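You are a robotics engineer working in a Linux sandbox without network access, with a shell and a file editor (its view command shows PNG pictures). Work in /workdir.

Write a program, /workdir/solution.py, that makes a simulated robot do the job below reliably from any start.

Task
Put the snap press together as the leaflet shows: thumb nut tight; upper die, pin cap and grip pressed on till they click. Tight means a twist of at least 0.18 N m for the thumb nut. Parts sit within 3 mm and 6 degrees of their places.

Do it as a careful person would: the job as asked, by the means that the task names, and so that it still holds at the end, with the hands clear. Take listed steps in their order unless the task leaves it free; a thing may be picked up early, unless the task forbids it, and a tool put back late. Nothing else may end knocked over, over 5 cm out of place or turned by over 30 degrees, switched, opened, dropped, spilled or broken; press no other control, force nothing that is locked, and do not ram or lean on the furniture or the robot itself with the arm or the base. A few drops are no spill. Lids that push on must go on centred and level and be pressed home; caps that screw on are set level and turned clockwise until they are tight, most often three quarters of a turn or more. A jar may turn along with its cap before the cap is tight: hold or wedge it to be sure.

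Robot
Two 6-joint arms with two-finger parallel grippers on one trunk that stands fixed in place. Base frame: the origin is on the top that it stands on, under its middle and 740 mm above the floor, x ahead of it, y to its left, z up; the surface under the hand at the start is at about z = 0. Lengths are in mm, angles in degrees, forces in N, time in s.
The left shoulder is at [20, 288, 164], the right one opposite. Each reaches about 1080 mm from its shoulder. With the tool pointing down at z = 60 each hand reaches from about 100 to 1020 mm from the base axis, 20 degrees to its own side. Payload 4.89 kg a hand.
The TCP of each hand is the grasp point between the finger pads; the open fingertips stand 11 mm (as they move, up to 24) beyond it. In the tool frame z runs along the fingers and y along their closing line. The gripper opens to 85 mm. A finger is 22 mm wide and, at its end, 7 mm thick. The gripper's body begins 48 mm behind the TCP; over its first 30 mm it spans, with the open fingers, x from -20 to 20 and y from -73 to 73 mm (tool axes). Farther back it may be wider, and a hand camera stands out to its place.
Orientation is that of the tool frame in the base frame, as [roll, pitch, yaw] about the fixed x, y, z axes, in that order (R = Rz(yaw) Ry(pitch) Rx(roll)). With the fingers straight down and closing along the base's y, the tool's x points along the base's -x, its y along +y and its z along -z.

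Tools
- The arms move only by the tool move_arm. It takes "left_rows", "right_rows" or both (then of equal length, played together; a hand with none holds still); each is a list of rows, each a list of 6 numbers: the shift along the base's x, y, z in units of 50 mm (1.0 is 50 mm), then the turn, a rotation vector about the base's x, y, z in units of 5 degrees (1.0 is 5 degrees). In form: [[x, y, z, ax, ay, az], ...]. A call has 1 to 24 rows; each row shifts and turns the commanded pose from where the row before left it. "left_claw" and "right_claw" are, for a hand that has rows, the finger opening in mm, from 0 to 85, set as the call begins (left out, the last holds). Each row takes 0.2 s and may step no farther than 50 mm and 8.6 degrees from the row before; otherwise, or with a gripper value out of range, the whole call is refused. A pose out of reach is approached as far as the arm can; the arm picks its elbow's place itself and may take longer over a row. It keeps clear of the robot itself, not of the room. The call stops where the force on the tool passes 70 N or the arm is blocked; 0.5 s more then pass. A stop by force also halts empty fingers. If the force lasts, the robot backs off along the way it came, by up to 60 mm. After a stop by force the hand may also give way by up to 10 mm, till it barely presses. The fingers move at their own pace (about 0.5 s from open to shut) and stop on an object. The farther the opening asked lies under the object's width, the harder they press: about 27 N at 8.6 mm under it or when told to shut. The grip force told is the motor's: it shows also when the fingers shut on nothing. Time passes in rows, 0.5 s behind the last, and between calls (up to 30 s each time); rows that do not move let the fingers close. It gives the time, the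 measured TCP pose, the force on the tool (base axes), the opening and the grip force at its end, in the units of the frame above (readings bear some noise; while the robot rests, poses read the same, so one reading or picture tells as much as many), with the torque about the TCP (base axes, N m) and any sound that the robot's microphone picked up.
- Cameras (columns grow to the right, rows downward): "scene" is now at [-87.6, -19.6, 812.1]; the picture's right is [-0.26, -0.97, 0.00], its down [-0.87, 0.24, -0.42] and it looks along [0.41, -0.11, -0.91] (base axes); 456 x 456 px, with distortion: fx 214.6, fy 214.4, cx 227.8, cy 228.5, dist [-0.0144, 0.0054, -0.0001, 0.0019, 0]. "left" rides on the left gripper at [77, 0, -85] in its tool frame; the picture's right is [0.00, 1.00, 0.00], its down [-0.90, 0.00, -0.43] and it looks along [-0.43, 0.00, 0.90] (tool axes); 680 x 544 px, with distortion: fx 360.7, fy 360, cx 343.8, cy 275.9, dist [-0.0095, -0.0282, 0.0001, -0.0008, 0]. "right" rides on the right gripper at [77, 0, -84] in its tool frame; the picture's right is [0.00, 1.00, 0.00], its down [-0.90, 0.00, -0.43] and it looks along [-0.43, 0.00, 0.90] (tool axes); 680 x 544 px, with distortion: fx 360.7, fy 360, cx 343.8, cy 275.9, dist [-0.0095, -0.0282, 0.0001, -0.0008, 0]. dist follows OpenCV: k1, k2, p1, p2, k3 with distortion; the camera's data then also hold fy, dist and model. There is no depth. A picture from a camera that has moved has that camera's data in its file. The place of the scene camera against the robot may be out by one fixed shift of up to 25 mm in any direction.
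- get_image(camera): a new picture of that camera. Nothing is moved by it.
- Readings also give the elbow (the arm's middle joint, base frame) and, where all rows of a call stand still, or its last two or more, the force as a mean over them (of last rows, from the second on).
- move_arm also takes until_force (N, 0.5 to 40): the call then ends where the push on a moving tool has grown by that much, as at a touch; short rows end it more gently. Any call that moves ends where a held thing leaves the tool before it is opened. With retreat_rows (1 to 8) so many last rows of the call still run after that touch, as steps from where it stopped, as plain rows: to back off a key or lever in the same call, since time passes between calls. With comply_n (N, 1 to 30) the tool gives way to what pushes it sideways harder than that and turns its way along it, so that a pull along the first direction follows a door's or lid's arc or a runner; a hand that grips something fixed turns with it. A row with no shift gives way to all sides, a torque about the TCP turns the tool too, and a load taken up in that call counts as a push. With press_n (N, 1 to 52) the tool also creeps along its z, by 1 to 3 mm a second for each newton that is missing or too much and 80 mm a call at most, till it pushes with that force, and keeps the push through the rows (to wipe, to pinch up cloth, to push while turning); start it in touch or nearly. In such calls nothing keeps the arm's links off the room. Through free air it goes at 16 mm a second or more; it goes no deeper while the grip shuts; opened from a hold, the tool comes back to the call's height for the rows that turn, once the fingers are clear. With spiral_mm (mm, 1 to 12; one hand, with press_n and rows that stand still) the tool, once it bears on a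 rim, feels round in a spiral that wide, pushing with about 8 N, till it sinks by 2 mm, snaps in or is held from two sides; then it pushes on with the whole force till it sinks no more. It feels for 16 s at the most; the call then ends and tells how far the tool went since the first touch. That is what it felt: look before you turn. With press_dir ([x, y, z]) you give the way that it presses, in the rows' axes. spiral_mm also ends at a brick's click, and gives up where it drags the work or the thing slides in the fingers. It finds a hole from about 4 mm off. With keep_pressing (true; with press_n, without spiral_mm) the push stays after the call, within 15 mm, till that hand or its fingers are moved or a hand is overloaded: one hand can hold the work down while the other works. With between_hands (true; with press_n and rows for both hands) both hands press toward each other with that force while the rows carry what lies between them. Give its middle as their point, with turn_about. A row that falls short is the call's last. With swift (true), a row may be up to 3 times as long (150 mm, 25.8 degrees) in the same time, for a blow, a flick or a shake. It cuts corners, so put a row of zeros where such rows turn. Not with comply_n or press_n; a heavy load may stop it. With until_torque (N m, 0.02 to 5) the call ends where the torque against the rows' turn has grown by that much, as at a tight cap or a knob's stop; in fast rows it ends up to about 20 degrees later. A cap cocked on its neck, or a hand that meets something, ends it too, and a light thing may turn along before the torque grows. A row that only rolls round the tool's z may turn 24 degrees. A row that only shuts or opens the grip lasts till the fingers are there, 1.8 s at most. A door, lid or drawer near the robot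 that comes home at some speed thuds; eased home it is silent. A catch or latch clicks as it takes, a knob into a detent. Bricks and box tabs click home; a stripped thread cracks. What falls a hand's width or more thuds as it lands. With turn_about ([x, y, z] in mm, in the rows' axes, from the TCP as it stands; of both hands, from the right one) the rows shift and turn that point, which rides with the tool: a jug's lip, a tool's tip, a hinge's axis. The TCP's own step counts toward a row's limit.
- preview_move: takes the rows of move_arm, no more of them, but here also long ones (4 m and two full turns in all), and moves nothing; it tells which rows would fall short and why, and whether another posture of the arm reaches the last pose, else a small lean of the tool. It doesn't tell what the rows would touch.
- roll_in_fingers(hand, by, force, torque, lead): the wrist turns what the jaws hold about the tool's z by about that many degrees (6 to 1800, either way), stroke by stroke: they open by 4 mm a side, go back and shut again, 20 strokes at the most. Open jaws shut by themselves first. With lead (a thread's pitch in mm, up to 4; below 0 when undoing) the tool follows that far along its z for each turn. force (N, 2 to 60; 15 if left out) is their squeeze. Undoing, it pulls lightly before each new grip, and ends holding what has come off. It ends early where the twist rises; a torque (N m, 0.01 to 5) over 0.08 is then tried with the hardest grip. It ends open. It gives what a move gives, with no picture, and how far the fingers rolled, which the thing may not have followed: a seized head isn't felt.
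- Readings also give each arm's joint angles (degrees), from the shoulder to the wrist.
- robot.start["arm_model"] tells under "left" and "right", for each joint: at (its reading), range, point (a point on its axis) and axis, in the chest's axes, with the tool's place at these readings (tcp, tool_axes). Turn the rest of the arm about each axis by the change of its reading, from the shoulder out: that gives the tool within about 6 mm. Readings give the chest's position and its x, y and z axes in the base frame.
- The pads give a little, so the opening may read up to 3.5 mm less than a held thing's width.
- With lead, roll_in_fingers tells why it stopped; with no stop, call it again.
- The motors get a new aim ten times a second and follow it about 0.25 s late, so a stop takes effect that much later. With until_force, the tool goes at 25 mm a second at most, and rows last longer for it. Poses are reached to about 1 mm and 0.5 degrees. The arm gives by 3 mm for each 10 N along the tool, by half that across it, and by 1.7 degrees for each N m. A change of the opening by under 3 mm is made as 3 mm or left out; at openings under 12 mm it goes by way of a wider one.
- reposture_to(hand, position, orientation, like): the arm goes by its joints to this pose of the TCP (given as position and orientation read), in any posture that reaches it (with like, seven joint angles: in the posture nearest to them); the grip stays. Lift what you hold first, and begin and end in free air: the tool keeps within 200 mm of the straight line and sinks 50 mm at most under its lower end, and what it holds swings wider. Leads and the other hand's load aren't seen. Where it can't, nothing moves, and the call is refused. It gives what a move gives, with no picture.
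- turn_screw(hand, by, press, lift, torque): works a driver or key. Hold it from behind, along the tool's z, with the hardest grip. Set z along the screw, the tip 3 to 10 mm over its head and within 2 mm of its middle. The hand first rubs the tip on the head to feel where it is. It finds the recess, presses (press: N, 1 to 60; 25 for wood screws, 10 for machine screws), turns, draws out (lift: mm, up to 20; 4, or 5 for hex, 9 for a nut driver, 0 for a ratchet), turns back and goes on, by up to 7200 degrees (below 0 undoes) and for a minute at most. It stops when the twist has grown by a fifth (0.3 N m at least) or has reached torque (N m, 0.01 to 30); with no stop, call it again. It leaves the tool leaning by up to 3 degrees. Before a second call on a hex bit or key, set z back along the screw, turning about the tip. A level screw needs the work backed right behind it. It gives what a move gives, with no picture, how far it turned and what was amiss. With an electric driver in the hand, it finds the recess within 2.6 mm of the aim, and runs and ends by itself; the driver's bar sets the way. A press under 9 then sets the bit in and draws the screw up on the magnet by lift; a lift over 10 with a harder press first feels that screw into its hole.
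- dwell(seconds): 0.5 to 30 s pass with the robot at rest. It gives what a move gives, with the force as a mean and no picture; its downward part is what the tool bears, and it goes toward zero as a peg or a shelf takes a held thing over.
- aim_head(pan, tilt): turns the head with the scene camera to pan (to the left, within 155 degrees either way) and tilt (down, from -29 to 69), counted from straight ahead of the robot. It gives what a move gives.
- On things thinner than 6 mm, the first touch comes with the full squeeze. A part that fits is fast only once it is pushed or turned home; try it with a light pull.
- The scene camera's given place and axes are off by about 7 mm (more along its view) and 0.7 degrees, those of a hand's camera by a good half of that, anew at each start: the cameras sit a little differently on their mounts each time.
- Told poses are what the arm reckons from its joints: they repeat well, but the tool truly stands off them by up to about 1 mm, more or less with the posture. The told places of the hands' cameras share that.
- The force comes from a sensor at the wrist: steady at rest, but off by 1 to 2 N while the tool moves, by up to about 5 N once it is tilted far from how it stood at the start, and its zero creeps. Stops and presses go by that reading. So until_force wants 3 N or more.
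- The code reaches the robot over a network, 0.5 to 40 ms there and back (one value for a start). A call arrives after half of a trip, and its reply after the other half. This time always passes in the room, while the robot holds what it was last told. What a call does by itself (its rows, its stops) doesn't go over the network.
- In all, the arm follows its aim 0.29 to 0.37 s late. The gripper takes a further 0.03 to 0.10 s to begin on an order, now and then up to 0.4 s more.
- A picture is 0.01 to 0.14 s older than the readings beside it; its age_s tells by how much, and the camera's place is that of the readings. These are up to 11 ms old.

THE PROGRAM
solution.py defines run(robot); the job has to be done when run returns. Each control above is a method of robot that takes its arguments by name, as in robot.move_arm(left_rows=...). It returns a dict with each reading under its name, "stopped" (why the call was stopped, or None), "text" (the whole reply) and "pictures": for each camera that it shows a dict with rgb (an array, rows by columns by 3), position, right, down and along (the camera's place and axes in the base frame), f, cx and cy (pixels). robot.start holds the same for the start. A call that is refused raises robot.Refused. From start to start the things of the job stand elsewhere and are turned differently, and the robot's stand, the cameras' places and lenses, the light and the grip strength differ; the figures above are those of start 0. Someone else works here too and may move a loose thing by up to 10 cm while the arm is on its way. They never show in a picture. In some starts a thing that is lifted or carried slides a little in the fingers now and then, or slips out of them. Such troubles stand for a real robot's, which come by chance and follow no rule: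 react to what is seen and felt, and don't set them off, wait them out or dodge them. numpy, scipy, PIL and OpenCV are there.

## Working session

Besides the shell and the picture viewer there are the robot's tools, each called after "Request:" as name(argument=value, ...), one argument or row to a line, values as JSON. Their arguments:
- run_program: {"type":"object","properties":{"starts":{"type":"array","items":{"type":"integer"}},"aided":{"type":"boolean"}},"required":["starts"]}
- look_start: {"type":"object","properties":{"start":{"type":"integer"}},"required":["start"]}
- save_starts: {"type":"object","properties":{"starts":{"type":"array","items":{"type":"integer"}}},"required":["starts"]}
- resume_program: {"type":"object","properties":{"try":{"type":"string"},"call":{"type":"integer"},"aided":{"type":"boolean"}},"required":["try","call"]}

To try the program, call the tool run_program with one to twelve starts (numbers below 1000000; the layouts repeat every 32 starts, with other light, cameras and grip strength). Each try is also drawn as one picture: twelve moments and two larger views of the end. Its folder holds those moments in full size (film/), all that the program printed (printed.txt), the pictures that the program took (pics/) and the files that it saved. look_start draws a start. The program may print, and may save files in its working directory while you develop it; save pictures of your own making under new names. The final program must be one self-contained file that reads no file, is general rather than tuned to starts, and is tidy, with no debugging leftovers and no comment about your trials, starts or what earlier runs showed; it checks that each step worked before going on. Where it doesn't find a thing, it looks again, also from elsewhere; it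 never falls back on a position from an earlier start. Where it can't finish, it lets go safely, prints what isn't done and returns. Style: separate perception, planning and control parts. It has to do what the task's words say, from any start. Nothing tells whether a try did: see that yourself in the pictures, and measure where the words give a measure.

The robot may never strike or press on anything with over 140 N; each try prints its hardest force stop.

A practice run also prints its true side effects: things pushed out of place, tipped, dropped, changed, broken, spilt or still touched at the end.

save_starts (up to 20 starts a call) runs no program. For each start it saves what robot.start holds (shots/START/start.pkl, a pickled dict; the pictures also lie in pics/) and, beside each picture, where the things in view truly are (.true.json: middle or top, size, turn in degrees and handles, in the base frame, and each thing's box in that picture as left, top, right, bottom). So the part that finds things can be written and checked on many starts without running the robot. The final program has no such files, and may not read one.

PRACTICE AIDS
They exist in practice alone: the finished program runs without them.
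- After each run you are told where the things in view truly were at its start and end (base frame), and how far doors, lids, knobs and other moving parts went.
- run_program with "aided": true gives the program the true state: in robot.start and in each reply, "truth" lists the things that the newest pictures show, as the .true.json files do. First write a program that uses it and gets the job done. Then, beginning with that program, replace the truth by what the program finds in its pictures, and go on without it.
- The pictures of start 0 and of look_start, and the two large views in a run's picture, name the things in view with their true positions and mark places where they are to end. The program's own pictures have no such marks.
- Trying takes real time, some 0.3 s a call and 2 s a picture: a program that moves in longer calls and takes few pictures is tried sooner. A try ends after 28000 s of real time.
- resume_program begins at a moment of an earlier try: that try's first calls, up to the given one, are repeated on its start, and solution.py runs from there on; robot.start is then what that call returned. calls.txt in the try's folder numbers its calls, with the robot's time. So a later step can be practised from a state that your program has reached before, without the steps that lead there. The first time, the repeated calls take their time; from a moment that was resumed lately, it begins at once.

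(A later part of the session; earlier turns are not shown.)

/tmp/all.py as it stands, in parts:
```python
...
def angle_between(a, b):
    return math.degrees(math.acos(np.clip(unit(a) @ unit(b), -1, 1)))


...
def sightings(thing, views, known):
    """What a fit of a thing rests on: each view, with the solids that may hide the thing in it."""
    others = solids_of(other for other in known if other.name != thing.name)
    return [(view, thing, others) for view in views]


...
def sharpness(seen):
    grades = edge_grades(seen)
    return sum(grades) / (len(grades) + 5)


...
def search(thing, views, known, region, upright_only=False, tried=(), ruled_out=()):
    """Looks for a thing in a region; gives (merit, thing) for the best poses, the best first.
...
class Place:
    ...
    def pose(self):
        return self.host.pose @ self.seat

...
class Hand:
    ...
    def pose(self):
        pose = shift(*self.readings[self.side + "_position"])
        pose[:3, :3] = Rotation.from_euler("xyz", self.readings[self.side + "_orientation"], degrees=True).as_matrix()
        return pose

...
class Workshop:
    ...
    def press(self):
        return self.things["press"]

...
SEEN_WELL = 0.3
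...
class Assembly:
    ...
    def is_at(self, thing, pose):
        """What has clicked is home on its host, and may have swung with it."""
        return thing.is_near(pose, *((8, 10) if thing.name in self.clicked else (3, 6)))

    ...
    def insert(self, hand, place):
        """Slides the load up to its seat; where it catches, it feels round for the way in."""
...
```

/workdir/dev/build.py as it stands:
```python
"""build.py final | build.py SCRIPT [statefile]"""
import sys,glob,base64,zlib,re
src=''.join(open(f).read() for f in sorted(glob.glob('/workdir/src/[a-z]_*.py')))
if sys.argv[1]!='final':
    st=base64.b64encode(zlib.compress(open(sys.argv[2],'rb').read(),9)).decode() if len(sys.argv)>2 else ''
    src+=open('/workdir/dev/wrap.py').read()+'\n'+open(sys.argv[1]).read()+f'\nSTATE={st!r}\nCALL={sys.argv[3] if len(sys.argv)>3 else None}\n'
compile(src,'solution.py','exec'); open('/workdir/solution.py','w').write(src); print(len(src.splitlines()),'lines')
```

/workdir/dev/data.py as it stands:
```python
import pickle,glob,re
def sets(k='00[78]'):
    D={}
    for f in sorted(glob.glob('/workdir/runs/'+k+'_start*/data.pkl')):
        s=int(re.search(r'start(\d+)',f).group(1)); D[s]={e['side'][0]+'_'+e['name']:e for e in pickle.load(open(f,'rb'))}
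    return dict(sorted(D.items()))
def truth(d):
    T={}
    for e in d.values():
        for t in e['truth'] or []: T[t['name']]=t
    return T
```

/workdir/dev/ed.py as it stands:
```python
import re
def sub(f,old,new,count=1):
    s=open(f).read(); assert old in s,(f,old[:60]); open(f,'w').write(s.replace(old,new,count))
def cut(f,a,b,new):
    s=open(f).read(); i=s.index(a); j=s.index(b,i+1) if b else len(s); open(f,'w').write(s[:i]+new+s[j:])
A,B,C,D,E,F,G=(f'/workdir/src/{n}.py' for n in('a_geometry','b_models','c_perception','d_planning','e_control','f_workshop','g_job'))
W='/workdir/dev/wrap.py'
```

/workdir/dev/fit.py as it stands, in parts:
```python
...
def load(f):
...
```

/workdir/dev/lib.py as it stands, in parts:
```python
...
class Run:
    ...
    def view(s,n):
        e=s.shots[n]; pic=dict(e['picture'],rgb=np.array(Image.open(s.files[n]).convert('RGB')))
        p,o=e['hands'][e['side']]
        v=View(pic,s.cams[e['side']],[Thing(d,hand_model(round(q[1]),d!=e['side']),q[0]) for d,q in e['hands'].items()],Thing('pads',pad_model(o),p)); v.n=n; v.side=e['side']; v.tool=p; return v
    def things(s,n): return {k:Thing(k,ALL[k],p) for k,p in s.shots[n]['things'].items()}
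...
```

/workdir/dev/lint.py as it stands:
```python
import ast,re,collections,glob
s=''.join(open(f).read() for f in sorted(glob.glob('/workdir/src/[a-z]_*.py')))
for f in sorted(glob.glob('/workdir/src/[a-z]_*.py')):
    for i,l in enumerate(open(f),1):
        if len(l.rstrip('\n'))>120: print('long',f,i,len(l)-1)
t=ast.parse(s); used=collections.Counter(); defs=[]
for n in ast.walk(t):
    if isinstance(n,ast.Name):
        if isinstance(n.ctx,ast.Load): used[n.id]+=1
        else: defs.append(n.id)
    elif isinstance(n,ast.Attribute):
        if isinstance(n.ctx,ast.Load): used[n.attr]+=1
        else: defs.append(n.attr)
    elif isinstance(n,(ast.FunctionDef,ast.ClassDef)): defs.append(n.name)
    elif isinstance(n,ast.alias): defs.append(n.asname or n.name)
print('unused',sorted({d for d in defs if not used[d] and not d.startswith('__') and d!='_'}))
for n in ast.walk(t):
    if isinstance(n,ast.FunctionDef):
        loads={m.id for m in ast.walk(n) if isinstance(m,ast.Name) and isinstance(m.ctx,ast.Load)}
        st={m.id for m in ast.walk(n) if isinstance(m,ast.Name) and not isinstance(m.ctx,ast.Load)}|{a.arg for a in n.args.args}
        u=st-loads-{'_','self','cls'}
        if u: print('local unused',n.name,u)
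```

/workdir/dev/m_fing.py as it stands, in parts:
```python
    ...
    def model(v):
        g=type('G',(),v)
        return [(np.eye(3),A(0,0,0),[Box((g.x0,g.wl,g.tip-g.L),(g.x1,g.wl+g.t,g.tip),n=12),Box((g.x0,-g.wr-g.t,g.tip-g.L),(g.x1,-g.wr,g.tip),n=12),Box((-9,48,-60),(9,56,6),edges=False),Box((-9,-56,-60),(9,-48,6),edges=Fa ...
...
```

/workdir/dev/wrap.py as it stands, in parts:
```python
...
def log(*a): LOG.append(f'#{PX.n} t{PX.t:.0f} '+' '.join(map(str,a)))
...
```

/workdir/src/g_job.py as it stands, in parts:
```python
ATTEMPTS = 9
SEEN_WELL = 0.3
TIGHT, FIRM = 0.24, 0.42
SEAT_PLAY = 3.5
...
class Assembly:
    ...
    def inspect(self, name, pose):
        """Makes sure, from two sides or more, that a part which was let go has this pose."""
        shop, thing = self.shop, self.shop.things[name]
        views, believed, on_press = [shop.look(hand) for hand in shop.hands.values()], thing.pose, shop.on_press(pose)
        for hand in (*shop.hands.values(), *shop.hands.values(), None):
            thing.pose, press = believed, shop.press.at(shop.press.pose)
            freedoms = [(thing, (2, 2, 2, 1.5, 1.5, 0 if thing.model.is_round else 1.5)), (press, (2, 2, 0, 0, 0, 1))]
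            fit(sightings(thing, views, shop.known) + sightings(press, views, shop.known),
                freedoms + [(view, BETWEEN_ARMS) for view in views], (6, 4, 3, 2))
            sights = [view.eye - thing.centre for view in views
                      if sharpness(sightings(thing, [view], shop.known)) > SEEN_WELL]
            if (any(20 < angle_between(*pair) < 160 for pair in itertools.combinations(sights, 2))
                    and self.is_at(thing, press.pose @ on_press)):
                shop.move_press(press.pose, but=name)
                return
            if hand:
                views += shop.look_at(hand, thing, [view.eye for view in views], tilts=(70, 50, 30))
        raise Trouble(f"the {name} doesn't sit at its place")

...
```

```bash
cd /workdir && cat src/b_models.py; grep -h "inspect" runs/04[6-9]_*/log.txt runs/05*/log.txt | grep -i guide | cut -c1-200 | head -80
```

```text
# --- The press.  Its frame lies under the middle of its board: the threaded stud
# --- stands at -x, and the head reaches out to -y.

DIE_Y, POST_Y, STUD_X, DOWEL_X = -35.0, 5.0, -70.0, 60.0
PLATE_TOP, ANVIL_TOP, HEAD_TOP = 29.3, 43.0, 130.0
PIVOT = (0.0, 30.0, 180.6)
FORK_HALF = 15.4
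BOARD_TOP = 8.0

PRESS = Model(
    Box((-35, 35), (-64, 86), (17.5, PLATE_TOP)),
    upright(0, DIE_Y, (100, HEAD_TOP), 18.95, 3), Ring((0, DIE_Y, HEAD_TOP), 11.8),
    Box((-13.6, 13.6), (-21, 13), (100, HEAD_TOP), 4, joined=("-y", "+y")),
    Box((-15, 15), (13, 50), (100, HEAD_TOP)),
    Box((-15, 15), (30, 68), (PLATE_TOP, HEAD_TOP)),
    Box((-15, 15), (68, 80), (PLATE_TOP, 95)),
    Box((-7.8, 7.8), (16, 42), (HEAD_TOP, 170)),
    *(Box((side * 7.8, side * FORK_HALF), (13.2, 46.8), (HEAD_TOP, 195.8), 3, joined=("-z",)) for side in (-1, 1)),
    *(Ring((side * FORK_HALF, *PIVOT[1:]), 4.55, (1, 0, 0)) for side in (-1, 1)),
    colour="green", twins=[(0, 0, 180)],
    trim=(upright(0, DIE_Y, (PLATE_TOP, ANVIL_TOP), 14.2, 3), Ring((0, DIE_Y, ANVIL_TOP), 5.4),
          *(upright(x, POST_Y, (17.5, PLATE_TOP), 11.3, 3) for x in (STUD_X, DOWEL_X)),
          upright(STUD_X, POST_Y, (PLATE_TOP, 48), 3), upright(DOWEL_X, POST_Y, (PLATE_TOP, 45), 3)))

PRESS_BOARD = Model(Box((-95, 95), (-110, 110), (0, 17.5)), colour="brown")

SMALL_BOARD = Model(
    Box((-95, 95), (-85, 85), (0, 7.8), 8),
    Box((40, 80), (-75, 75), (7.8, 29.7), 8),
    *(upright(0, y, (7.8, 17.5), 6.7, 4) for y in (-45, 45)),
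    colour="brown", twins=[(0, 0, 90), (0, 0, 180), (0, 0, 270)])

LEVER_BOARD = Model(
    Box((-109.7, 109.7), (-109.7, 109.7), (0, 7.8), 8),
    Box((-95, -65), (55, 85), (7.8, 29.7), 6),
    upright(-80, -70, (7.8, 29.5), 4.3, 4),
    *(Box((-25, 25), (y - 3.9, y + 3.9), (7.8, 17.7), 6) for y in (-45, 45)),
    *(Box((50, 100), (y - 4.8, y + 4.8), (7.8, 17.7), 6) for y in (-5, 85)),
    *(Box((x - 3, x + 3), (y - 4.8, y + 4.8), (17.7, 24)) for x in (64.5, 85.5) for y in (-5, 85)),
    colour="brown", twins=[(0, 0, 90), (0, 0, 180), (0, 0, 270)])

LEAFLET = Model(
    Box((0, 4), (-210, 210), (0, 297), 12, frame=shift(-96.5, 0, 0) @ turn(0, 27, 0)), colour="paper",
    trim=(Box((38, 96.5), (-210, 210), (0, 265)), Box((-25, 38), (-210, 210), (0, 135))))

# --- The parts.  Each goes to its seat along its own -z.  A turned part has its
# --- origin in the middle of the end that goes first.

HALF_TURNS = (0, 0, 180), (0, 180, 0), (180, 0, 0)
TANG = shift(0, -105, 0) @ turn(65, 0, 0)

MODELS = {
    "edge guide": Model(
        Box((-87, 76.8), (-14.85, 14.85), (0, 4.85), 4),
        *(Ring((x, 0, z), 3.8, step=1.2) for x in (STUD_X, DOWEL_X) for z in (0, 4.85)), twins=HALF_TURNS,
        mirrors=(Box((-39.7, 39.7), (-14.85, -11.3), (4.85, 20.75), 4, joined=("-z",)),)),
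    "thumb nut": Model(section((0, 4), 7.85, "a"), section((4, 15), 14.1), Ring((0, 0, 15), 3.1),
                       Ring((0, 0, 0), 3.1), twins=[(180, 0, 0)]),
    "lower die": Model(section((0, 11), 3.8, ""), section((11, 22), 9.5, "a"), section((22, 22.9), (9.5, 8.7), "b"),
                       colour="brass"),
    "guide bushing": Model(section((0, 2), (8.35, 10), "a"), section((2, 28), 10, "b"), section((28, 37), 15.35),
                           Ring((0, 0, 37), 12.6), Ring((0, 0, 0), 7.4), colour="brass"),
    "return spring": Model(section((0.8, 25.4), 10.2), colour="wire"),
    "ram": Model(section((0, 6), 3, ""), section((6, 79.8), 6.9, "a", 3), section((79.8, 88.4), 12.35),
                 upright(0, 0, (88.4, 90), 8)),
    "upper die": Model(section((0, 14), 6.95), section((14, 16), (6.95, 5.4), "b"), Ring((0, 0, 0), 4.2),
                       colour="brass", twins=[(180, 0, 0)]),
    "press lever": Model(
        Box((-6.9, 6.9), (-105, 15), (-9.8, 9.8), 4),
        *(Ring((side * 6.9, 0, 0), 4.55, (1, 0, 0)) for side in (-1, 1)),
        colour="green", twins=HALF_TURNS,
        trim=(Rod(*carry(TANG, [(0, 0, 0), (0, 0, 9)]), 6.9, 3, "b"),
              Rod(*carry(TANG, [(0, 0, 9), (0, 0, 57)]), 5, 3, ""))),
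    "pivot pin": Model(section((0, 2.5), (1.5, 2.6), ""), section((2.5, 8.2), 2.6, ""), section((8.2, 40), 3.9, "a"),
                       section((40, 51), 9.45, "a"), section((51, 51.9), (9.45, 8.6), "b")),
    "pin cap": Model(section((0, 12.5), 10), section((12.5, 14), (10, 8.5), "b"), Ring((0, 0, 0), 4.2),
                     colour="red", twins=[(180, 0, 0)]),
    "lever grip": Model(section((0, 4), (11.4, 10.35), "a"), section((4, 35), (10.35, 11.35), "", 3),
                        section((35, 66), (11.35, 12.35), "", 3), section((66, 72), (12.35, 9), "b"),
                        Ring((0, 0, 0), 6.2), twins=[(180, 0, 0)]),
}


@dataclass(frozen=True, eq=False)
class Handle:
    """Where the fingers can hold a part.

    That is on a stretch (span) of the frame's z axis, closing along its y on
    that width.  slant is the best angle between the fingers and the frame's -z,
    and flaw tells how much worse the handle serves than the part's best one.
    The pads have to reach beyond the axis by depth.  swings_to holds the handles
    that the part may swing round to while the fingers shut.
    """
    span: tuple
    width: float
    slant: float
    frame: np.ndarray = field(default_factory=lambda: SAME)
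    flaw: float = 0.0
    depth: float = 0.0
    swings_to: tuple = ()

    def once_shut(self, opening=0.0):
        """The handle that holds the part when the fingers have shut to this opening, or as far as they can."""
        return min(self.swings_to or [self], key=lambda handle: abs(handle.width - opening))


class Part:
    """A part of the kit: seat is its pose on its host, and lead how far before that it is still clear of it."""

    def __init__(self, host, seat, lead, *handles):
        self.host, self.seat, self.lead, self.handles = host, seat, lead, handles


def guide_handles(yaw, length):
    """Towards one end of the edge guide: by the fence, the plate's edges or faces, or, when it leans, cornerwise."""
    axis = turn(0, 0, yaw) @ turn(0, 90, 0)
    edges = Handle((42, length), 29.7, 70, shift(0, 0, 3) @ axis)
    middle, end = (Handle(span, 4.85, 70, shift(0, y, 2.4) @ turn(-90, 0, 0) @ axis)
                   for span, y in (((-5, 38), 9), ((42, length), -9)))
    return (Handle((-5, 38), 4, 70, shift(0, -13.1, 17) @ axis), edges, middle, end,
            *(Handle((42, length), 28.1, 70, shift(0, 0, 2.4) @ axis @ turn(0, 0, lean), 0.5, 5.5, (end, edges))
              for lean in (-30, 30)))


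PARTS = {
    "edge guide": Part("press", shift(0, POST_Y, 30), 40, *guide_handles(180, 82), *guide_handles(0, 74)),
    "thumb nut": Part("press", shift(STUD_X, POST_Y, 35), 13, Handle((4, 15), 28, 20)),
    "lower die": Part("press", shift(0, DIE_Y, ANVIL_TOP - 11), 14, Handle((11, 22), 19, 60)),
    "guide bushing": Part("press", shift(0, DIE_Y, HEAD_TOP - 28), 33,
                          Handle((28, 37), 30.5, 0), Handle((3, 26), 20, 90, flaw=0.3)),
    "return spring": Part("guide bushing", shift(0, 0, 32), 10, Handle((10, 25.4), 20.5, 0)),
    "ram": Part("guide bushing", shift(0, 0, -22), 85, Handle((80, 88), 25, 0), Handle((35, 75), 13.8, 90, flaw=0.3)),
    "upper die": Part("ram", shift(0, 0, 6) @ turn(180, 0, 0), 8.5, Handle((0, 14), 14, 130)),
    "press lever": Part("press", shift(*PIVOT), 31, Handle((35, 100), 13.8, 90, turn(90, 0, 0) @ turn(0, 0, 90)),
                        Handle((35, 103), 19.6, 90, turn(90, 0, 0), 0.3)),
    "pivot pin": Part("press", shift(*PIVOT) @ turn(0, -90, 0) @ shift(0, 0, FORK_HALF - 40), 45,
                      Handle((40, 51.5), 19, 40)),
    "pin cap": Part("pivot pin", shift(0, 0, 8.2) @ turn(180, 0, 0), 13, Handle((2, 12.5), 20, 40)),
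    "lever grip": Part("press lever", TANG @ shift(0, 0, 9), 54, Handle((25, 64), 23, 60)),
}

# For each push fit, the thing and the point on it that the other hand holds against the push.
BACKS = {
    "upper die": ("ram", (0, 0, 90)),
    "pin cap": ("pivot pin", (0, 0, 52)),
    "lever grip": ("press", (0, 47, 186)),
}

THREAD_LENGTH = 5.5
KNURL = PARTS["thumb nut"].handles[0]

# Where the boards keep the parts that they have a place for.
HOMES = {
    "lower die": ("small board", shift(60, -45, 19)),
    "ram": ("small board", shift(60, 45, 8)),
    "upper die": ("small board", shift(-60, -45, 24) @ turn(180, 0, 0)),
    "pivot pin": ("lever board", shift(-80, 70, 8.5)),
    "press lever": ("lever board", shift(75, 85, 28)),
    "lever grip": ("lever board", shift(-80, -70, 8)),
}
# These sit so snugly there that they are taken to be at home till a close look tells otherwise.
NESTED = "lower die", "ram", "upper die", "pivot pin", "press lever"

# --- The robot.  The left arm is the mirror image of the right one.

SIDES = {"left": 1, "right": -1}
MIRROR = np.diag([1.0, -1, 1, 1])
SHOULDER = np.array([60.0, -420, 164])
UPPER_ARM, FOREARM, WRIST_OFFSET, WRIST_LINK, TOOL_LENGTH = 425.0, 392.0, 134.0, 100.0, 242.0
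JOINT_RANGE = np.array([[-160, 160], [-48, 108], [6, 160], [-62, 268], [14, 141], [-170, 170]], float)
CAMERA_PLACE = np.array([77.0, 0, -85])
FULL_OPENING = 85.0

ROOM = Model(
    Box((-400, 1000), (-1000, 1000), (-100, 0)),
    Box((735, 1000), (-1000, 1000), (0, 1000)),
    Box((200, 1000), (-1000, 1000), (730, 1000)),
    upright(0, 0, (0, 150), 62), Rod((0, 0, 100), (-60, 0, 900), 35),
    *(upright(SHOULDER[0], side * SHOULDER[1], (0, 235), 75) for side in (-1, 1)))

# What stands at the two ends of the bench, in whose middle the press is.
BENCH_ENDS = Model(Box((-500, 700), (-1200, -650), (0, 1000)), Box((-130, 700), (655, 1200), (0, 1000)))


def fingertip(opening):
    """How far the fingertips stand beyond the TCP: they swing forward as they shut."""
    return math.sqrt(57.5 ** 2 - (opening / 2 - 5.7) ** 2) - 33.5


@functools.lru_cache(maxsize=None)
def hand_model(opening, with_camera=True):
    """The gripper in the tool frame, at an opening in whole mm."""
    tip, half = fingertip(opening), opening / 2
    swing = math.radians(46 * (1 - opening / FULL_OPENING) - 7)
    shapes = [Link((0, 0, -150), (0, 0, -128), 39), Rod((0, 0, -115), (0, 0, -102), 39),
              Box((-20, 20), (-38, 38), (-103, -62), grid=20),
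              Box((-58, -32), (-20, 20), (-120, -82), grid=13)]
    if with_camera:
        shapes += [Box((-14, 14), (-16, 16), (-28, 0), frame=shift(74, 0, -87) @ turn(0, -25.5, 0), grid=14),
                   Link((38, 0, -122), (66, 0, -108), 10)]
    for side in (-1, 1):
        knuckle = (side * (30.6 + 31.7 * math.cos(swing)), -83.5 + 31.7 * math.sin(swing))
        heel = (side * (half + 25.5), tip - 51)
        shapes += [Box((-11, 11), (side * half, side * (half + 7.5)), (tip - 37.5, tip), grid=7.5),
                   Box((-9, 9), (side * (half + 7.5), side * (half + 13.5)), (tip - 40, tip - 4), grid=9)]
        for x in (-1, 1):
            shapes += [Link((x * 7, *knuckle), (x * 7, *heel), 8),
                       Link((x * 12.5, side * 13.2, -77.5), (x * 8, side * (half + 7.6), tip - 44.5), 7.5)]
    return Model(*shapes)


def pad_model(opening):
    """The sharp edges of the finger pads that the hand's own camera sees."""
    tip, lines = fingertip(opening) - 0.8, []
    for side in (-1, 1):
        face, seam, back = (side * (opening / 2 + depth) for depth in (0, 1.25, 6.5))
        lines += [Line((11, seam, tip - 36), (11, seam, tip - 5), 2),
                  Line((11, back, tip - 36), (11, back, tip - 5), 2),
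                  Line((11, seam, tip - 37.5), (11, back, tip - 37.5), 1),
                  Line((-11, face, tip - 36), (-11, face, tip - 5), 2),
                  Line((-7, face, tip), (7, face, tip), 2),
                  Line((10, seam, tip - 1.2), (10, back, tip - 1.2), 1)]
    return Model(*lines)


def arm_chain(side, joints):
    """The tool pose at these joint angles, and the links as (end, end, radius)."""
    pan, lift, elbow, pitch, yaw, roll = np.radians(joints)
    ahead = np.array([math.cos(pan), math.sin(pan), 0])
    across = np.array([-ahead[1], ahead[0], 0])

    def along(angle):
        return ahead * math.sin(angle) + UP * math.cos(angle)

    bend = SHOULDER + UPPER_ARM * along(lift)
    wrist = bend + FOREARM * along(lift + elbow)
    link = along(lift + elbow - pitch + math.pi / 2)
    centre = wrist + WRIST_OFFSET * across + WRIST_LINK * link
    z = along(lift + elbow - pitch + math.pi) * math.sin(yaw) + across * math.cos(yaw)
    x = -link * math.cos(roll) - cross(z, link) * math.sin(roll)
    pose = np.eye(4)
    pose[:3] = np.column_stack([x, cross(z, x), z, centre + TOOL_LENGTH * z])
    links = [(SHOULDER + 138 * across, bend + 138 * across, 62), (bend + 138 * across, bend, 62),
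             (bend + 7 * across, wrist + 7 * across + 30 * along(lift + elbow), 48),
             (wrist - 10 * across, wrist + 134 * across, 50),
             (centre - 120 * link, centre + 10 * link, 50), (centre - 20 * z, centre + 80 * z, 48)]
    if side == "left":
        flip = MIRROR[:3, :3]
        return MIRROR @ pose @ MIRROR, [(flip @ a, flip @ b, radius) for a, b, radius in links]
    return pose, links


def arm_joints(side, pose, slack=0.0):
    """The elbow-up joint angles that reach a tool pose, or None."""
    if side == "left":
        pose = MIRROR @ pose @ MIRROR
    x, z = pose[:3, 0], pose[:3, 2]
    centre = pose[:3, 3] - TOOL_LENGTH * z - SHOULDER
    reach = math.hypot(centre[0], centre[1])
    if reach < WRIST_OFFSET + 30 - slack:
        return None
    pan = math.atan2(centre[1], centre[0]) - math.asin(WRIST_OFFSET / reach)
    ahead = np.array([math.cos(pan), math.sin(pan), 0])
    across = np.array([-ahead[1], ahead[0], 0])
    slope = math.atan2(z @ ahead, z[2]) % (2 * math.pi) - math.pi / 2
    link = ahead * math.sin(slope) + UP * math.cos(slope)
    wrist = centre - WRIST_OFFSET * across - WRIST_LINK * link
    cosine = (wrist @ wrist - UPPER_ARM ** 2 - FOREARM ** 2) / (2 * UPPER_ARM * FOREARM)
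    if abs(cosine) > 1:
        return None
    elbow = math.acos(cosine)
    lift = math.atan2(wrist @ ahead, wrist[2]) - math.atan2(FOREARM * math.sin(elbow), UPPER_ARM + FOREARM * cosine)
    joints = np.degrees([pan, lift, elbow, lift + elbow + math.pi / 2 - slope,
                         math.acos(np.clip(z @ across, -1, 1)), math.atan2(-x @ cross(z, link), -x @ link)])
    within = np.all(joints >= JOINT_RANGE[:, 0] - slack) and np.all(joints <= JOINT_RANGE[:, 1] + slack)
    return joints if within else None

#101 t167   inspect [0.68, 0.57] off [ 0.22  0.71 -0.14] edge guide c[324.15 -15.91  32.85] ax[ 0. -0.  1.] err[-0.85 -1.91 -8.15] tilt 0
#374 t650   inspect [0.61, 0.52] off [-0.53 -0.64  0.03] guide bushing c[329.45 -57.03 120.31] ax[ 0. -0.  1.] err[-0.55 -1.03 -0.69] tilt 0
#99 t168   inspect [0.68, 0.71] off [-0.31  0.29 -0.21] edge guide c[326.3   34.63  32.1 ] ax[-0.   -0.01  1.  ] err[ 1.3  -0.37 -8.9 ] tilt 0
#359 t647   inspect [0.62, 0.65] off [0.76 0.02 0.2 ] guide bushing c[329.68  -6.14 120.56] ax[0. 0. 1.] err[ 1.68 -1.14 -0.44] tilt 0
#100 t163   inspect [0.67, 0.69] off [ 0.35  0.09 -0.16] edge guide c[323.99  34.22  32.57] ax[-0.   -0.01  1.  ] err[-1.01 -0.78 -8.43] tilt 0
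#357 t640   inspect [0.67, 0.61] off [-1.11  0.03  0.11] guide bushing c[327.94  -5.68 120.52] ax[ 0. -0.  1.] err[-1.06 -0.68 -0.48] tilt 0
#99 t173   inspect [0.69, 0.66] off [0.47 0.53 0.39] edge guide c[326.29  33.47  33.13] ax[0.   0.01 1.  ] err[ 1.29 -1.53 -7.87] tilt 0
#476 t781   inspect [0.57, 0.62] off [-0.02 -0.64  0.11] guide bushing c[329.99  -6.17 120.53] ax[ 0. -0.  1.] err[ 0.99 -1.17 -0.47] tilt 0
#102 t178   inspect [0.64, 0.66] off [-0.6   0.32 -0.09] edge guide c[325.73  36.12  32.51] ax[ 0. -0.  1.] err[ 0.73  1.12 -8.49] tilt 0
#366 t688   inspect [0.73, 0.51] off [-0.65  1.33  0.36] guide bushing c[330.03  -4.81 120.49] ax[ 0.01 -0.01  1.  ] err[ 1.03  0.19 -0.51] tilt 0
#97 t165   inspect [0.61, 0.54] off [ 0.27  0.84 -0.13] edge guide c[325.27  36.47  33.05] ax[-0.   -0.01  1.  ] err[ 0.27  0.47 -7.95] tilt 0
#358 t665   inspect [0.52, 0.48] off [ 0.79 -0.12  0.11] guide bushing c[330.03  -4.79 120.72] ax[ 0.   -0.01  1.  ] err[ 1.03  0.21 -0.28] tilt 0
#95 t172   inspect [0.62, 0.61] off [-0.02 -0.11 -0.39] edge guide c[ 324.69 -115.14   32.95] ax[-0.  0.  1.] err[-0.31 -0.14 -8.05] tilt 0
#434 t807   inspect [0.64, 0.29, 0.7] off [-0.17  0.09  0.23] guide bushing c[ 329.08 -155.4   121.5 ] ax[0.01 0.   1.  ] err[ 0.08 -0.4   0.5 ] tilt 0
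#104 t179   inspect [0.5, 0.62] off [-0.29 -0.58 -0.25] edge guide c[325.62  37.33  32.35] ax[-0. -0.  1.] err[ 0.62  1.33 -8.65] tilt 0
#367 t659   inspect [0.47, 0.59] off [0.68 0.7  0.18] guide bushing c[329.5   -3.09 121.09] ax[ 0. -0.  1.] err[0.5  1.91 0.09] tilt 0
#103 t172   inspect [0.64, 0.6] off [-0.17 -0.08 -0.39] edge guide c[323.61 -64.82  32.38] ax[-0.  0.  1.] err[-1.39  0.18 -8.62] tilt 0
#389 t695   inspect [0.66, 0.56] off [-0.22 -0.33  0.08] guide bushing c[ 328.06 -104.73  121.1 ] ax[-0.  0.  1.] err[0.06 0.27 0.1 ] tilt 0
#100 t165   inspect [0.63, 0.66] off [ 0.6   1.28 -0.03] edge guide c[325.73  34.23  32.7 ] ax[ 0.   -0.01  1.  ] err[ 0.73 -1.77 -8.3 ] tilt 0
#474 t871   inspect [0.57, 0.6] off [-0.56 -0.5  -0.01] guide bushing c[329.4   -6.09 121.1 ] ax[-0. -0.  1.] err[ 0.4  -1.09  0.1 ] tilt 0
#99 t170   inspect [0.64, 0.71] off [ 0.51  0.35 -0.23] edge guide c[324.58 -15.44  32.45] ax[ 0. -0.  1.] err[-0.42 -0.44 -8.55] tilt 0
#360 t670   inspect [0.66, 0.57] off [-0.63 -0.74 -0.  ] guide bushing c[328.3  -56.89 120.75] ax[-0.01 -0.    1.  ] err[-0.7  -0.89 -0.25] tilt 0
#478 t934   inspect [0.73, 0.75] off [-1.71 -0.61 -1.61] edge guide c[ 325.51 -113.97   30.95] ax[-0.    0.02  1.  ] err[  1.51   1.03 -10.05] tilt 0
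#805 t1469   inspect [0.65, 0.53] off [ 0.78 -0.15  0.03] guide bushing c[ 330.85 -155.89  120.53] ax[ 0. -0.  1.] err[ 1.85  0.11 -0.47] tilt 0
#101 t168   inspect [0.68, 0.67] off [ 0.24  0.35 -0.1 ] edge guide c[323.68 -15.68  31.92] ax[0. 0. 1.] err[-1.32 -0.68 -9.08] tilt 0
#372 t635   inspect [0.63, 0.62] off [-0.93 -0.48  0.07] guide bushing c[327.8  -56.98 120.43] ax[ 0. -0.  1.] err[-1.2  -0.98 -0.57] tilt 0
#100 t174   inspect [0.61, 0.71] off [ 0.11  0.9  -0.23] edge guide c[326.3  -65.35  32.57] ax[0.   0.01 1.  ] err[ 1.3  -1.35 -8.43] tilt 0
#443 t760   inspect [0.62, 0.6] off [-0.12  0.13  0.01] guide bushing c[ 329.79 -106.22  121.24] ax[ 0. -0.  1.] err[ 0.79 -1.22  0.24] tilt 0
#197 t376   inspect [0.62, 0.67] off [ 1.32 -0.14  0.02] edge guide c[325.27  34.76  32.64] ax[-0. -0.  1.] err[ 0.27 -0.24 -8.36] tilt 0
#557 t1018   inspect [0.66, 0.58] off [-0.37  1.18  0.27] guide bushing c[329.19  -4.58 120.8 ] ax[-0.   -0.01  1.  ] err[ 0.19  0.42 -0.2 ] tilt 0
#102 t191   inspect [0.5, 0.6] off [ 0.05 -0.22 -0.02] edge guide c[323.61  37.2   32.26] ax[ 0. -0.  1.] err[-1.39  1.2  -8.74] tilt 0
#363 t697   inspect [0.45, 0.53] off [-0.44  0.15  0.13] guide bushing c[328.18  -5.07 121.32] ax[-0.01 -0.01  1.  ] err[-1.82 -0.07  0.32] tilt 0
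#102 t191   inspect [0.61, 0.56] off [ 0.15 -0.69 -0.22] edge guide c[ 326.28 -113.33   32.88] ax[ 0. -0.  1.] err[ 1.28  1.67 -8.12] tilt 0
#396 t728   inspect [0.59, 0.44] off [-0.48  0.4   0.1 ] guide bushing c[ 329.46 -153.56  120.48] ax[ 0.01 -0.    1.  ] err[ 1.46  1.44 -0.52] tilt 0
#101 t186   inspect [0.52, 0.57] off [ 0.35  1.22 -0.13] edge guide c[325.84  34.77  32.9 ] ax[0. 0. 1.] err[ 0.84 -1.23 -8.1 ] tilt 0
#364 t731   inspect [0.49, 0.5] off [-0.66 -0.21  0.16] guide bushing c[328.9   -5.82 120.99] ax[ 0. -0.  1.] err[ 0.9  -0.82 -0.01] tilt 0
#104 t180   inspect [0.68, 0.54] off [-0.8   0.18 -0.17] edge guide c[325.95  36.05  32.8 ] ax[-0.   -0.01  1.  ] err[ 0.95  1.05 -8.2 ] tilt 0
#428 t825   inspect [0.69, 0.39] off [0.4  0.67 0.46] guide bushing c[330.11  -4.54 120.63] ax[ 0.   -0.01  1.  ] err[ 1.11  0.46 -0.37] tilt 0
#110 t161   inspect [0.58, 0.66] off [-0.33  0.89 -0.24] edge guide c[325.21 -15.68  31.97] ax[-0. -0.  1.] err[ 0.21 -0.68 -9.03] tilt 0
#426 t650   inspect [0.6, 0.6] off [-0.37 -0.53  0.07] guide bushing c[329.45 -57.6  120.29] ax[ 0. -0.  1.] err[-0.55 -1.6  -0.71] tilt 0
#185 t317   inspect [0.39, 0.49] off [-2.19 -0.59  0.34] edge guide c[ 323.15 -113.11   33.3 ] ax[-0.02 -0.01  1.  ] err[-2.85  1.89 -7.7 ] tilt 0
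#517 t840   inspect [0.51, 0.62] off [0.49 1.07 0.19] guide bushing c[ 329.89 -153.91  121.04] ax[ 0.01 -0.    1.  ] err[0.89 1.09 0.04] tilt 0
#265 t359   inspect [0.5, 0.62] off [-0.13  0.21 -0.09] edge guide c[327.14  34.7   32.38] ax[-0. -0.  1.] err[ 2.14 -0.3  -8.62] tilt 0
#547 t830   inspect [0.47, 0.6] off [-1.07  0.19  0.23] guide bushing c[327.74  -5.42 120.27] ax[0.01 0.01 1.  ] err[ 0.74 -1.42 -0.73] tilt 0
#109 t176   inspect [0.57, 0.6] off [ 0.99 -0.63 -0.1 ] edge guide c[324.93  33.64  33.01] ax[-0.   -0.01  1.  ] err[-0.07 -0.36 -7.99] tilt 0
#378 t619   inspect [0.6, 0.52] off [ 0.09 -0.88 -0.15] guide bushing c[330.62  -6.9  120.7 ] ax[-0.   -0.01  1.  ] err[ 0.62 -1.9  -0.3 ] tilt 0
#171 t289   inspect [0.6, 0.64] off [-0.81  0.5  -0.29] edge guide c[323.48 -66.14  32.19] ax[-0.    0.02  1.  ] err[-1.52 -1.14 -8.81] tilt 0
#505 t784   inspect [0.55, 0.6] off [-1.58 -0.65  0.1 ] guide bushing c[ 328.16 -107.07  121.15] ax[0. 0. 1.] err[-0.84 -1.07  0.15] tilt 0
#112 t175   inspect [0.65, 0.54] off [ 0.01 -0.04 -0.22] edge guide c[323.92  35.05  32.93] ax[ 0. -0.  1.] err[-1.08 -0.95 -8.07] tilt 0
#382 t620   inspect [0.6, 0.5] off [-1.02  0.08  0.07] guide bushing c[327.57  -5.22 120.59] ax[-0.  0.  1.] err[-0.43 -0.22 -0.41] tilt 0
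#101 t157   inspect [0.77, 0.6] off [-0.2  -0.33  0.38] edge guide c[326.    34.07  33.32] ax[0.01 0.   1.  ] err[ 1.   -0.93 -7.68] tilt 0
#274 t377   inspect [0.0, 0.69, 0.69] off [ 0.02 -0.06  0.24] edge guide c[325.38  33.56  33.5 ] ax[0.01 0.02 1.  ] err[ 0.38 -1.44 -7.5 ] tilt 0
#379 t518   inspect [0.0, 0.69, 0.7] off [-0.1   0.42 -0.37] edge guide c[325.88  33.72  33.04] ax[0. 0. 1.] err[ 0.88 -1.28 -7.96] tilt 0
#127 t204   inspect [0.53, 0.74] off [ 0.66  0.38 -0.06] edge guide c[324.08  35.75  33.19] ax[ 0.   -0.01  1.  ] err[-1.92  0.75 -7.81] tilt 0
#385 t638   inspect [0.57, 0.62] off [-0.81 -0.41  0.01] guide bushing c[328.79  -6.04 120.94] ax[-0.   -0.01  1.  ] err[-0.21 -1.04 -0.06] tilt 0
#108 t176   inspect [0.59, 0.72] off [ 0.7  -0.26 -0.09] edge guide c[323.61  34.55  32.58] ax[-0.  0.  1.] err[-0.39 -0.45 -8.42] tilt 0
#376 t633   inspect [0.62, 0.63] off [-1.09 -0.57  0.21] guide bushing c[327.85  -6.91 120.71] ax[ 0. -0.  1.] err[-1.15 -1.91 -0.29] tilt 0
#669 t1089   inspect [0.53, 0.7] off [-0.66 -0.17  0.19] edge guide c[325.43  35.83  32.6 ] ax[0.   0.01 1.  ] err[ 1.43  0.83 -8.4 ] tilt 0
#195 t321   inspect [0.19, 0.17, 0.23, 0.42, 0.31] off [0.1  0.35 0.75] edge guide c[ 326.34 -112.61   34.25] ax[-0.01 -0.    1.  ] err[  2.34   4.39 -11.75] tilt 6
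#143 t236   inspect [0.8, 0.67] off [-0.45  2.39 -1.16] edge guide c[323.5  -63.92  31.42] ax[-0.01  0.02  1.  ] err[-1.5   0.08 -9.58] tilt 0
```

```bash
cd /workdir && cat > /tmp/t130.py <<'E'
import re,glob,collections,numpy as np
D=collections.defaultdict(list)
for f in sorted(glob.glob('/workdir/runs/0[45]*/log.txt')):
    if int(f.split('/')[3][:3])<44: continue
    L=open(f).read().splitlines()
    for k,l in enumerate(L):
        m=re.search(r'inspect (\[.*?\]) off (\[.*?\]) (.*?) c\[.*tilt (\d+)',l)
        if m:
            ok='TROUBLE' not in L[k+1]
            D[m[3]].append((eval(m[1]),ok,f.split('/')[3],m[4]))
for n,v in D.items():
    good=[q for q in v if q[1]]
    print(n,len(v),'second best',np.round(sorted(sorted(q[0])[-2] for q in good)[:8],2))
    for q in v:
        if not q[1] or len(q[0])>2 and sorted(q[0])[-2]<.45: print('    ',q)
E
python3 /tmp/t130.py; sed -n 305,381p src/f_workshop.py
```

```text
edge guide 55 second best [0.31 0.39 0.5  0.5  0.5  0.52 0.52 0.53]
     ([0.19, 0.17, 0.23, 0.42, 0.31], True, '051_start288', '6')
thumb nut 93 second best [0.46 0.48 0.48 0.49 0.49 0.5  0.51 0.51]
     ([0.6, 0.71], False, '049_start281', '0')
lower die 47 second best [0.38 0.39 0.4  0.4  0.4  0.4  0.41 0.41]
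     ([0.35, 0.49], False, '045_start128', '0')
     ([0.4, 0.42], False, '045_start137', '0')
     ([0.19, 0.31, 0.24, 0.18, 0.21, 0.21], False, '048_start218', '59')
guide bushing 45 second best [0.39 0.44 0.45 0.46 0.47 0.47 0.48 0.49]
return spring 44 second best [0.32 0.35 0.36 0.36 0.36 0.36 0.36 0.37]
     ([0.43, 0.0, 0.46], True, '044_start124', '180')
ram 45 second best [0.33 0.34 0.35 0.37 0.39 0.4  0.4  0.4 ]
upper die 44 second best [0.34 0.36 0.39 0.4  0.4  0.4  0.42 0.43]
     ([0.4, 0.0, 0.44], True, '045_start142', '180')
     ([0.48, 0.0, 0.4], True, '045_start145', '180')
     ([0.49, 0.0, 0.4], True, '047_start193', '180')
     ([0.0, 0.44, 0.62], True, '047_start212', '180')
     ([0.0, 0.34, 0.59], True, '047_start213', '180')
     ([0.0, 0.22, 0.68, 0.36], True, '048_start237', '180')
     ([0.0, 0.43, 0.53], True, '048_start242', '180')
     ([0.0, 0.43, 0.61], True, '049_start251', '180')
     ([0.0, 0.39, 0.56], True, '049_start267', '180')
     ([0.42, 0.0, 0.65], True, '049_start287', '180')
press lever 45 second best [0.4  0.41 0.42 0.45 0.45 0.46 0.47 0.5 ]
pivot pin 45 second best [0.33 0.37 0.38 0.41 0.42 0.42 0.42 0.43]
     ([0.39, 0.47, 0.36, 0.52, 0.41, 0.53], False, '049_start256', '87')
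pin cap 44 second best [0.31 0.33 0.35 0.35 0.36 0.37 0.39 0.39]
     ([0.0, 0.5, 0.37], True, '044_start107', '90')
     ([0.0, 0.48, 0.42], True, '044_start109', '90')
     ([0.0, 0.46, 0.43], True, '044_start119', '90')
     ([0.0, 0.45, 0.43], True, '044_start127', '90')
     ([0.0, 0.5, 0.43], True, '045_start131', '90')
     ([0.0, 0.44, 0.42], True, '045_start132', '90')
     ([0.0, 0.49, 0.42], True, '045_start137', '90')
     ([0.0, 0.53, 0.35], True, '045_start145', '90')
     ([0.0, 0.48, 0.36], True, '045_start158', '90')
     ([0.0, 0.42, 0.53], True, '047_start193', '90')
     ([0.0, 0.49, 0.4], True, '047_start208', '90')
     ([0.0, 0.51, 0.44], True, '047_start211', '90')
     ([0.0, 0.45, 0.33], True, '047_start212', '90')
     ([0.0, 0.47, 0.43], True, '047_start213', '90')
     ([0.0, 0.47, 0.44], True, '047_start214', '90')
     ([0.0, 0.48, 0.44], True, '048_start224', '90')
     ([0.0, 0.47, 0.43], True, '048_start225', '90')
     ([0.0, 0.52, 0.31], True, '048_start226', '90')
     ([0.0, 0.52, 0.42], True, '048_start227', '90')
     ([0.0, 0.46, 0.43], True, '048_start228', '90')
     ([0.0, 0.43, 0.47], True, '048_start237', '90')
     ([0.0, 0.47, 0.35], True, '048_start242', '90')
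     ([0.0, 0.43, 0.54], True, '048_start249', '90')
     ([0.0, 0.47, 0.39], True, '049_start251', '90')
     ([0.0, 0.49, 0.39], True, '049_start256', '90')
     ([0.0, 0.46, 0.44], True, '049_start259', '90')
     ([0.0, 0.48, 0.42], True, '049_start260', '90')
     ([0.0, 0.49, 0.41], True, '049_start267', '90')
lever grip 43 second best [0.4  0.49 0.51 0.55 0.55 0.56 0.56 0.57]
     ([0.22, 0.43, 0.4], True, '048_start218', '65')
        return [self.things[board].pose @ home] if board in self.things else []

    def is_at_home(self, thing):
        return any(thing.is_near(home, 7, 10) for home in self.homes(thing.name))

    def is_expected(self, thing):
        """Whether a part is at its place on its board, or close by its seat."""
        return self.is_at_home(thing) or thing.is_near(self.seat_of(thing.name), 15, 15)

    def rivals(self, thing):
        """The other loose parts that are believed to be where this one is."""
        return [other for other in self.loose if np.linalg.norm(other.centre - thing.centre) < 12]

    def least_merit(self, thing):
        """Grey parts have many look-alikes, so they have to show better, till they have been missed a few times."""
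        doubtful = thing.model.colour == "grey" and not self.is_expected(thing)
        return FOUND + doubtful * 0.03 * max(3 - self.misses[thing.name], 0)

    def finds(self, name):
        """Yields (merit, thing, views) for what looks like a part from close by; stops when one is sure.

        Bright steel may mirror any colour, so a part that shows very many edges may be known by these alone.
        """
        seen = []
        for guess in self.guesses(name, seen):
            self.ruled_out[name].append(guess)
            for again in (False, True):
                views = self.close_ups(guess)
                seen += views
                if len(views) < 2:
                    break
                region = [(middle - reach, middle + reach) for middle, reach in zip(guess.centre, (20, 20, 12))]
                known = [other for other in self.known if other not in self.rivals(guess)]
                merit, guess = search(guess, views, known, region, tried=[guess.pose, *self.homes(name)])[0]
                if len(grades := edge_grades(sightings(guess, views, known))) > 300:
                    merit = max(merit, np.mean(grades))
                if merit < 0.3:
                    break
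                if merit > self.least_merit(guess):
                    yield merit, guess, views
                    if merit > SURE or self.is_expected(guess) or (again and guess.model.is_round):
                        return

    def locate(self, name):
        """Finds a loose part afresh; gives the views that show it.

        After a miss it turns to other places, and after the next one it begins anew.
        """
        last = {name: self.things[name]} if name in self.things else {}
        if self.misses[name] % 2 == 0:
            self.ruled_out[name].clear()
        for _, thing, views in by_score(self.finds(name), 1):
            for rival in self.rivals(thing):
                del self.things[rival.name]
            self.things[name] = thing
            self.clutter = self.clutter.without(thing.balls, 15)
            self.ruled_out[name].clear()
            return views
        self.things.update(last)
        self.misses[name] += 1
        raise Trouble(f"the {name} is not to be found")

    def close_ups(self, guess):
        """Two views of where a part is thought to be; they also correct the pose of the board that it is on."""
        self.things[guess.name], views = guess, []
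        first = self.nearest_hand(guess.centre)
        for hand, alone in itertools.product((first, self.other(first)), (False, False, True, True)):
            if len(views) < 2:
                if alone:
                    self.goes(self.other(hand), self.parking(self.other(hand)))
                views += self.look_at(hand, guess, [view.eye for view in views],
                                      (170, 230) if guess.model.radius < 50 else (210, 260))
        for board in self.boards:
            if np.linalg.norm(board.centre - guess.centre) < board.model.radius + 30:
                fit(sightings(board, views, self.known), [(board, (1, 1, 0, 0, 0, 0.5))])
        del self.things[guess.name]
        return views
```

```bash
cd /workdir && cat > /tmp/e1.py <<'E'
exec(open('/workdir/dev/ed.py').read())
sub(G,'''        """Makes sure, from two sides or more, that a part which was let go has this pose."""
        shop, thing = self.shop, self.shop.things[name]
''','''        """Makes sure, from two sides or more, that a part which was let go has this pose.

        A long part has to show better than a round one: it may be right at one end only.
        """
        shop, thing = self.shop, self.shop.things[name]
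        enough = SEEN_WELL if thing.model.is_round else SEEN_CLEARLY
''')
sub(G,'''            sights = [view.eye - thing.centre for view in views
                      if sharpness(sightings(thing, [view], shop.known)) > SEEN_WELL]
            if (any(20 < angle_between(*pair) < 160 for pair in itertools.combinations(sights, 2))
                    and self.is_at(thing, press.pose @ on_press)):
''','''            seen = sightings(thing, views, shop.known)
            sights = [view.eye - thing.centre for view, sighting in zip(views, seen) if sharpness([sighting]) > enough]
            if (any(20 < angle_between(*pair) < 160 for pair in itertools.combinations(sights, 2))
                    and sharpness(seen) > SEEN_WELL and self.is_at(thing, press.pose @ on_press)):
''')
sub(G,'SEEN_WELL = 0.3\n','SEEN_WELL, SEEN_CLEARLY = 0.3, 0.4\n')
E
python3 /tmp/e1.py && python3 dev/lint.py; cat dev/s/guide.py; python3 dev/build.py dev/s/guide.py runs/051_start288/state145.pkl 145; ls runs/051_start288/*.pkl
```

```text
unused ['run']
local unused contour {'eye'}
LAST='edge guide'
def script(job,shop):
    if 'press' not in shop.things: shop.survey(); mark('survey')
    else: job.recover()
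    try: job.assemble()
    finally: log('MOUNTED',len(shop.mounted)); job.shop.hands['left'].robot.get_image(camera='scene'); verdict()
2946 lines
runs/051_start288/shots.pkl
runs/051_start288/state108.pkl
runs/051_start288/state110.pkl
runs/051_start288/state145.pkl
runs/051_start288/state195.pkl
runs/051_start288/state55.pkl
runs/051_start288/state77.pkl
```

Request:
resume_program(
  try="051_start288",
  call=145,
  aided=true,
)

```text
start 288: the program ran to its end; ended at 301 s after 33 calls; force stops 0; side effects: none; picture: runs/052_start288/film.png
truly, at the start (base frame, mm): lower die middle [405.0, 77.0, 31.0], turned 91.0 degrees; edge guide middle [302.0, -357.0, 26.0], turned 177.0 degrees; guide bushing middle [332.0, 201.0, 27.0], turned -12.0 degrees; return spring middle [429.0, 17.0, 10.0], turned 0.0 degrees; ram middle [404.0, 167.0, 53.0], turned 91.0 degrees; press lever middle [410.0, -383.0, 40.0], turned -90.0 degrees; pivot pin middle [255.0, -328.0, 34.0], turned 90.0 degrees; thumb nut middle [216.0, 120.0, 8.0], turned 79.0 degrees; press leaflet middle [571.0, -357.0, 133.0], turned -91.0 degrees; small neck band middle [500.0, 197.0, 2.0], its own corners [[465.0, 118.0, 1.0], [531.0, 117.0, 1.0], [534.0, 118.0, 2.0], [468.0, 118.0, 3.0]], 56% lying open; small parts board middle [345.0, 121.0, 15.0], turned -89.0 degrees; press frame middle [330.0, -120.0, 98.0], turned -90.0 degrees
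truly, at the end (base frame, mm): lower die middle [405.0, 77.0, 31.0], turned 91.0 degrees; edge guide middle [326.0, -115.0, 41.0], turned -90.0 degrees; guide bushing middle [332.0, 201.0, 27.0], turned -12.0 degrees; return spring middle [429.0, 17.0, 10.0], turned 0.0 degrees; ram middle [404.0, 167.0, 53.0], turned 91.0 degrees; press lever middle [410.0, -383.0, 40.0], turned -90.0 degrees; pivot pin middle [255.0, -328.0, 34.0], turned 90.0 degrees; thumb nut middle [216.0, 120.0, 8.0], turned 79.0 degrees; upper die middle [285.0, 75.0, 16.0], turned 91.0 degrees; pin cap middle [261.0, -420.0, 15.0], turned -172.0 degrees; lever grip middle [278.0, -503.0, 19.0], turned -7.0 degrees; press frame middle [330.0, -120.0, 98.0], turned -90.0 degrees; small parts board middle [345.0, 121.0, 15.0], turned -89.0 degrees; lever board middle [335.0, -398.0, 15.0], turned -90.0 degrees; press leaflet middle [571.0, -357.0, 133.0], turned -91.0 degrees; small neck band middle [500.0, 197.0, 2.0], its own corners [[465.0, 118.0, 1.0], [531.0, 117.0, 1.0], [534.0, 118.0, 2.0], [468.0, 118.0, 3.0]], 56% lying open
Trouble('enough')
```

```bash
cd /workdir && python3 - <<'E'
import sys; sys.path.insert(0,'/workdir/dev')
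from lib import *
import __main__
st=pickle.load(open('runs/051_start288/state195.pkl','rb'))
st['shop']['mounted']=[]
pickle.dump(st,open('/tmp/st288.pkl','wb'))
E
python3 dev/build.py dev/s/guide.py /tmp/st288.pkl 195
```

```text
2946 lines
```

Request:
resume_program(
  try="051_start288",
  call=195,
  aided=true,
)

```text
start 288: the program ran to its end; ended at 474 s after 85 calls; force stops 0; side effects: none; picture: runs/053_start288/film.png
truly, at the start (base frame, mm): lower die middle [405.0, 77.0, 31.0], turned 91.0 degrees; edge guide middle [302.0, -357.0, 26.0], turned 177.0 degrees; guide bushing middle [332.0, 201.0, 27.0], turned -12.0 degrees; return spring middle [429.0, 17.0, 10.0], turned 0.0 degrees; ram middle [404.0, 167.0, 53.0], turned 91.0 degrees; press lever middle [410.0, -383.0, 40.0], turned -90.0 degrees; pivot pin middle [255.0, -328.0, 34.0], turned 90.0 degrees; thumb nut middle [216.0, 120.0, 8.0], turned 79.0 degrees; press leaflet middle [571.0, -357.0, 133.0], turned -91.0 degrees; small neck band middle [500.0, 197.0, 2.0], its own corners [[465.0, 118.0, 1.0], [531.0, 117.0, 1.0], [534.0, 118.0, 2.0], [468.0, 118.0, 3.0]], 56% lying open; small parts board middle [345.0, 121.0, 15.0], turned -89.0 degrees; press frame middle [330.0, -120.0, 98.0], turned -90.0 degrees
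truly, at the end (base frame, mm): lower die middle [405.0, 77.0, 31.0], turned 91.0 degrees; edge guide middle [326.0, -116.0, 41.0], turned -90.0 degrees; guide bushing middle [332.0, 201.0, 27.0], turned -12.0 degrees; return spring middle [429.0, 17.0, 10.0], turned 0.0 degrees; ram middle [404.0, 167.0, 53.0], turned 91.0 degrees; press lever middle [410.0, -383.0, 40.0], turned -90.0 degrees; pivot pin middle [255.0, -328.0, 34.0], turned 90.0 degrees; thumb nut middle [216.0, 120.0, 8.0], turned 79.0 degrees; upper die middle [285.0, 75.0, 16.0], turned 91.0 degrees; press frame middle [330.0, -121.0, 98.0], turned -90.0 degrees; small parts board middle [345.0, 121.0, 15.0], turned -89.0 degrees; press leaflet middle [571.0, -357.0, 133.0], turned -91.0 degrees; lever board middle [335.0, -398.0, 15.0], turned -90.0 degrees; small neck band middle [500.0, 197.0, 2.0], its own corners [[465.0, 118.0, 1.0], [531.0, 117.0, 1.0], [534.0, 118.0, 2.0], [468.0, 118.0, 3.0]], 56% lying open
Trouble('enough')
```

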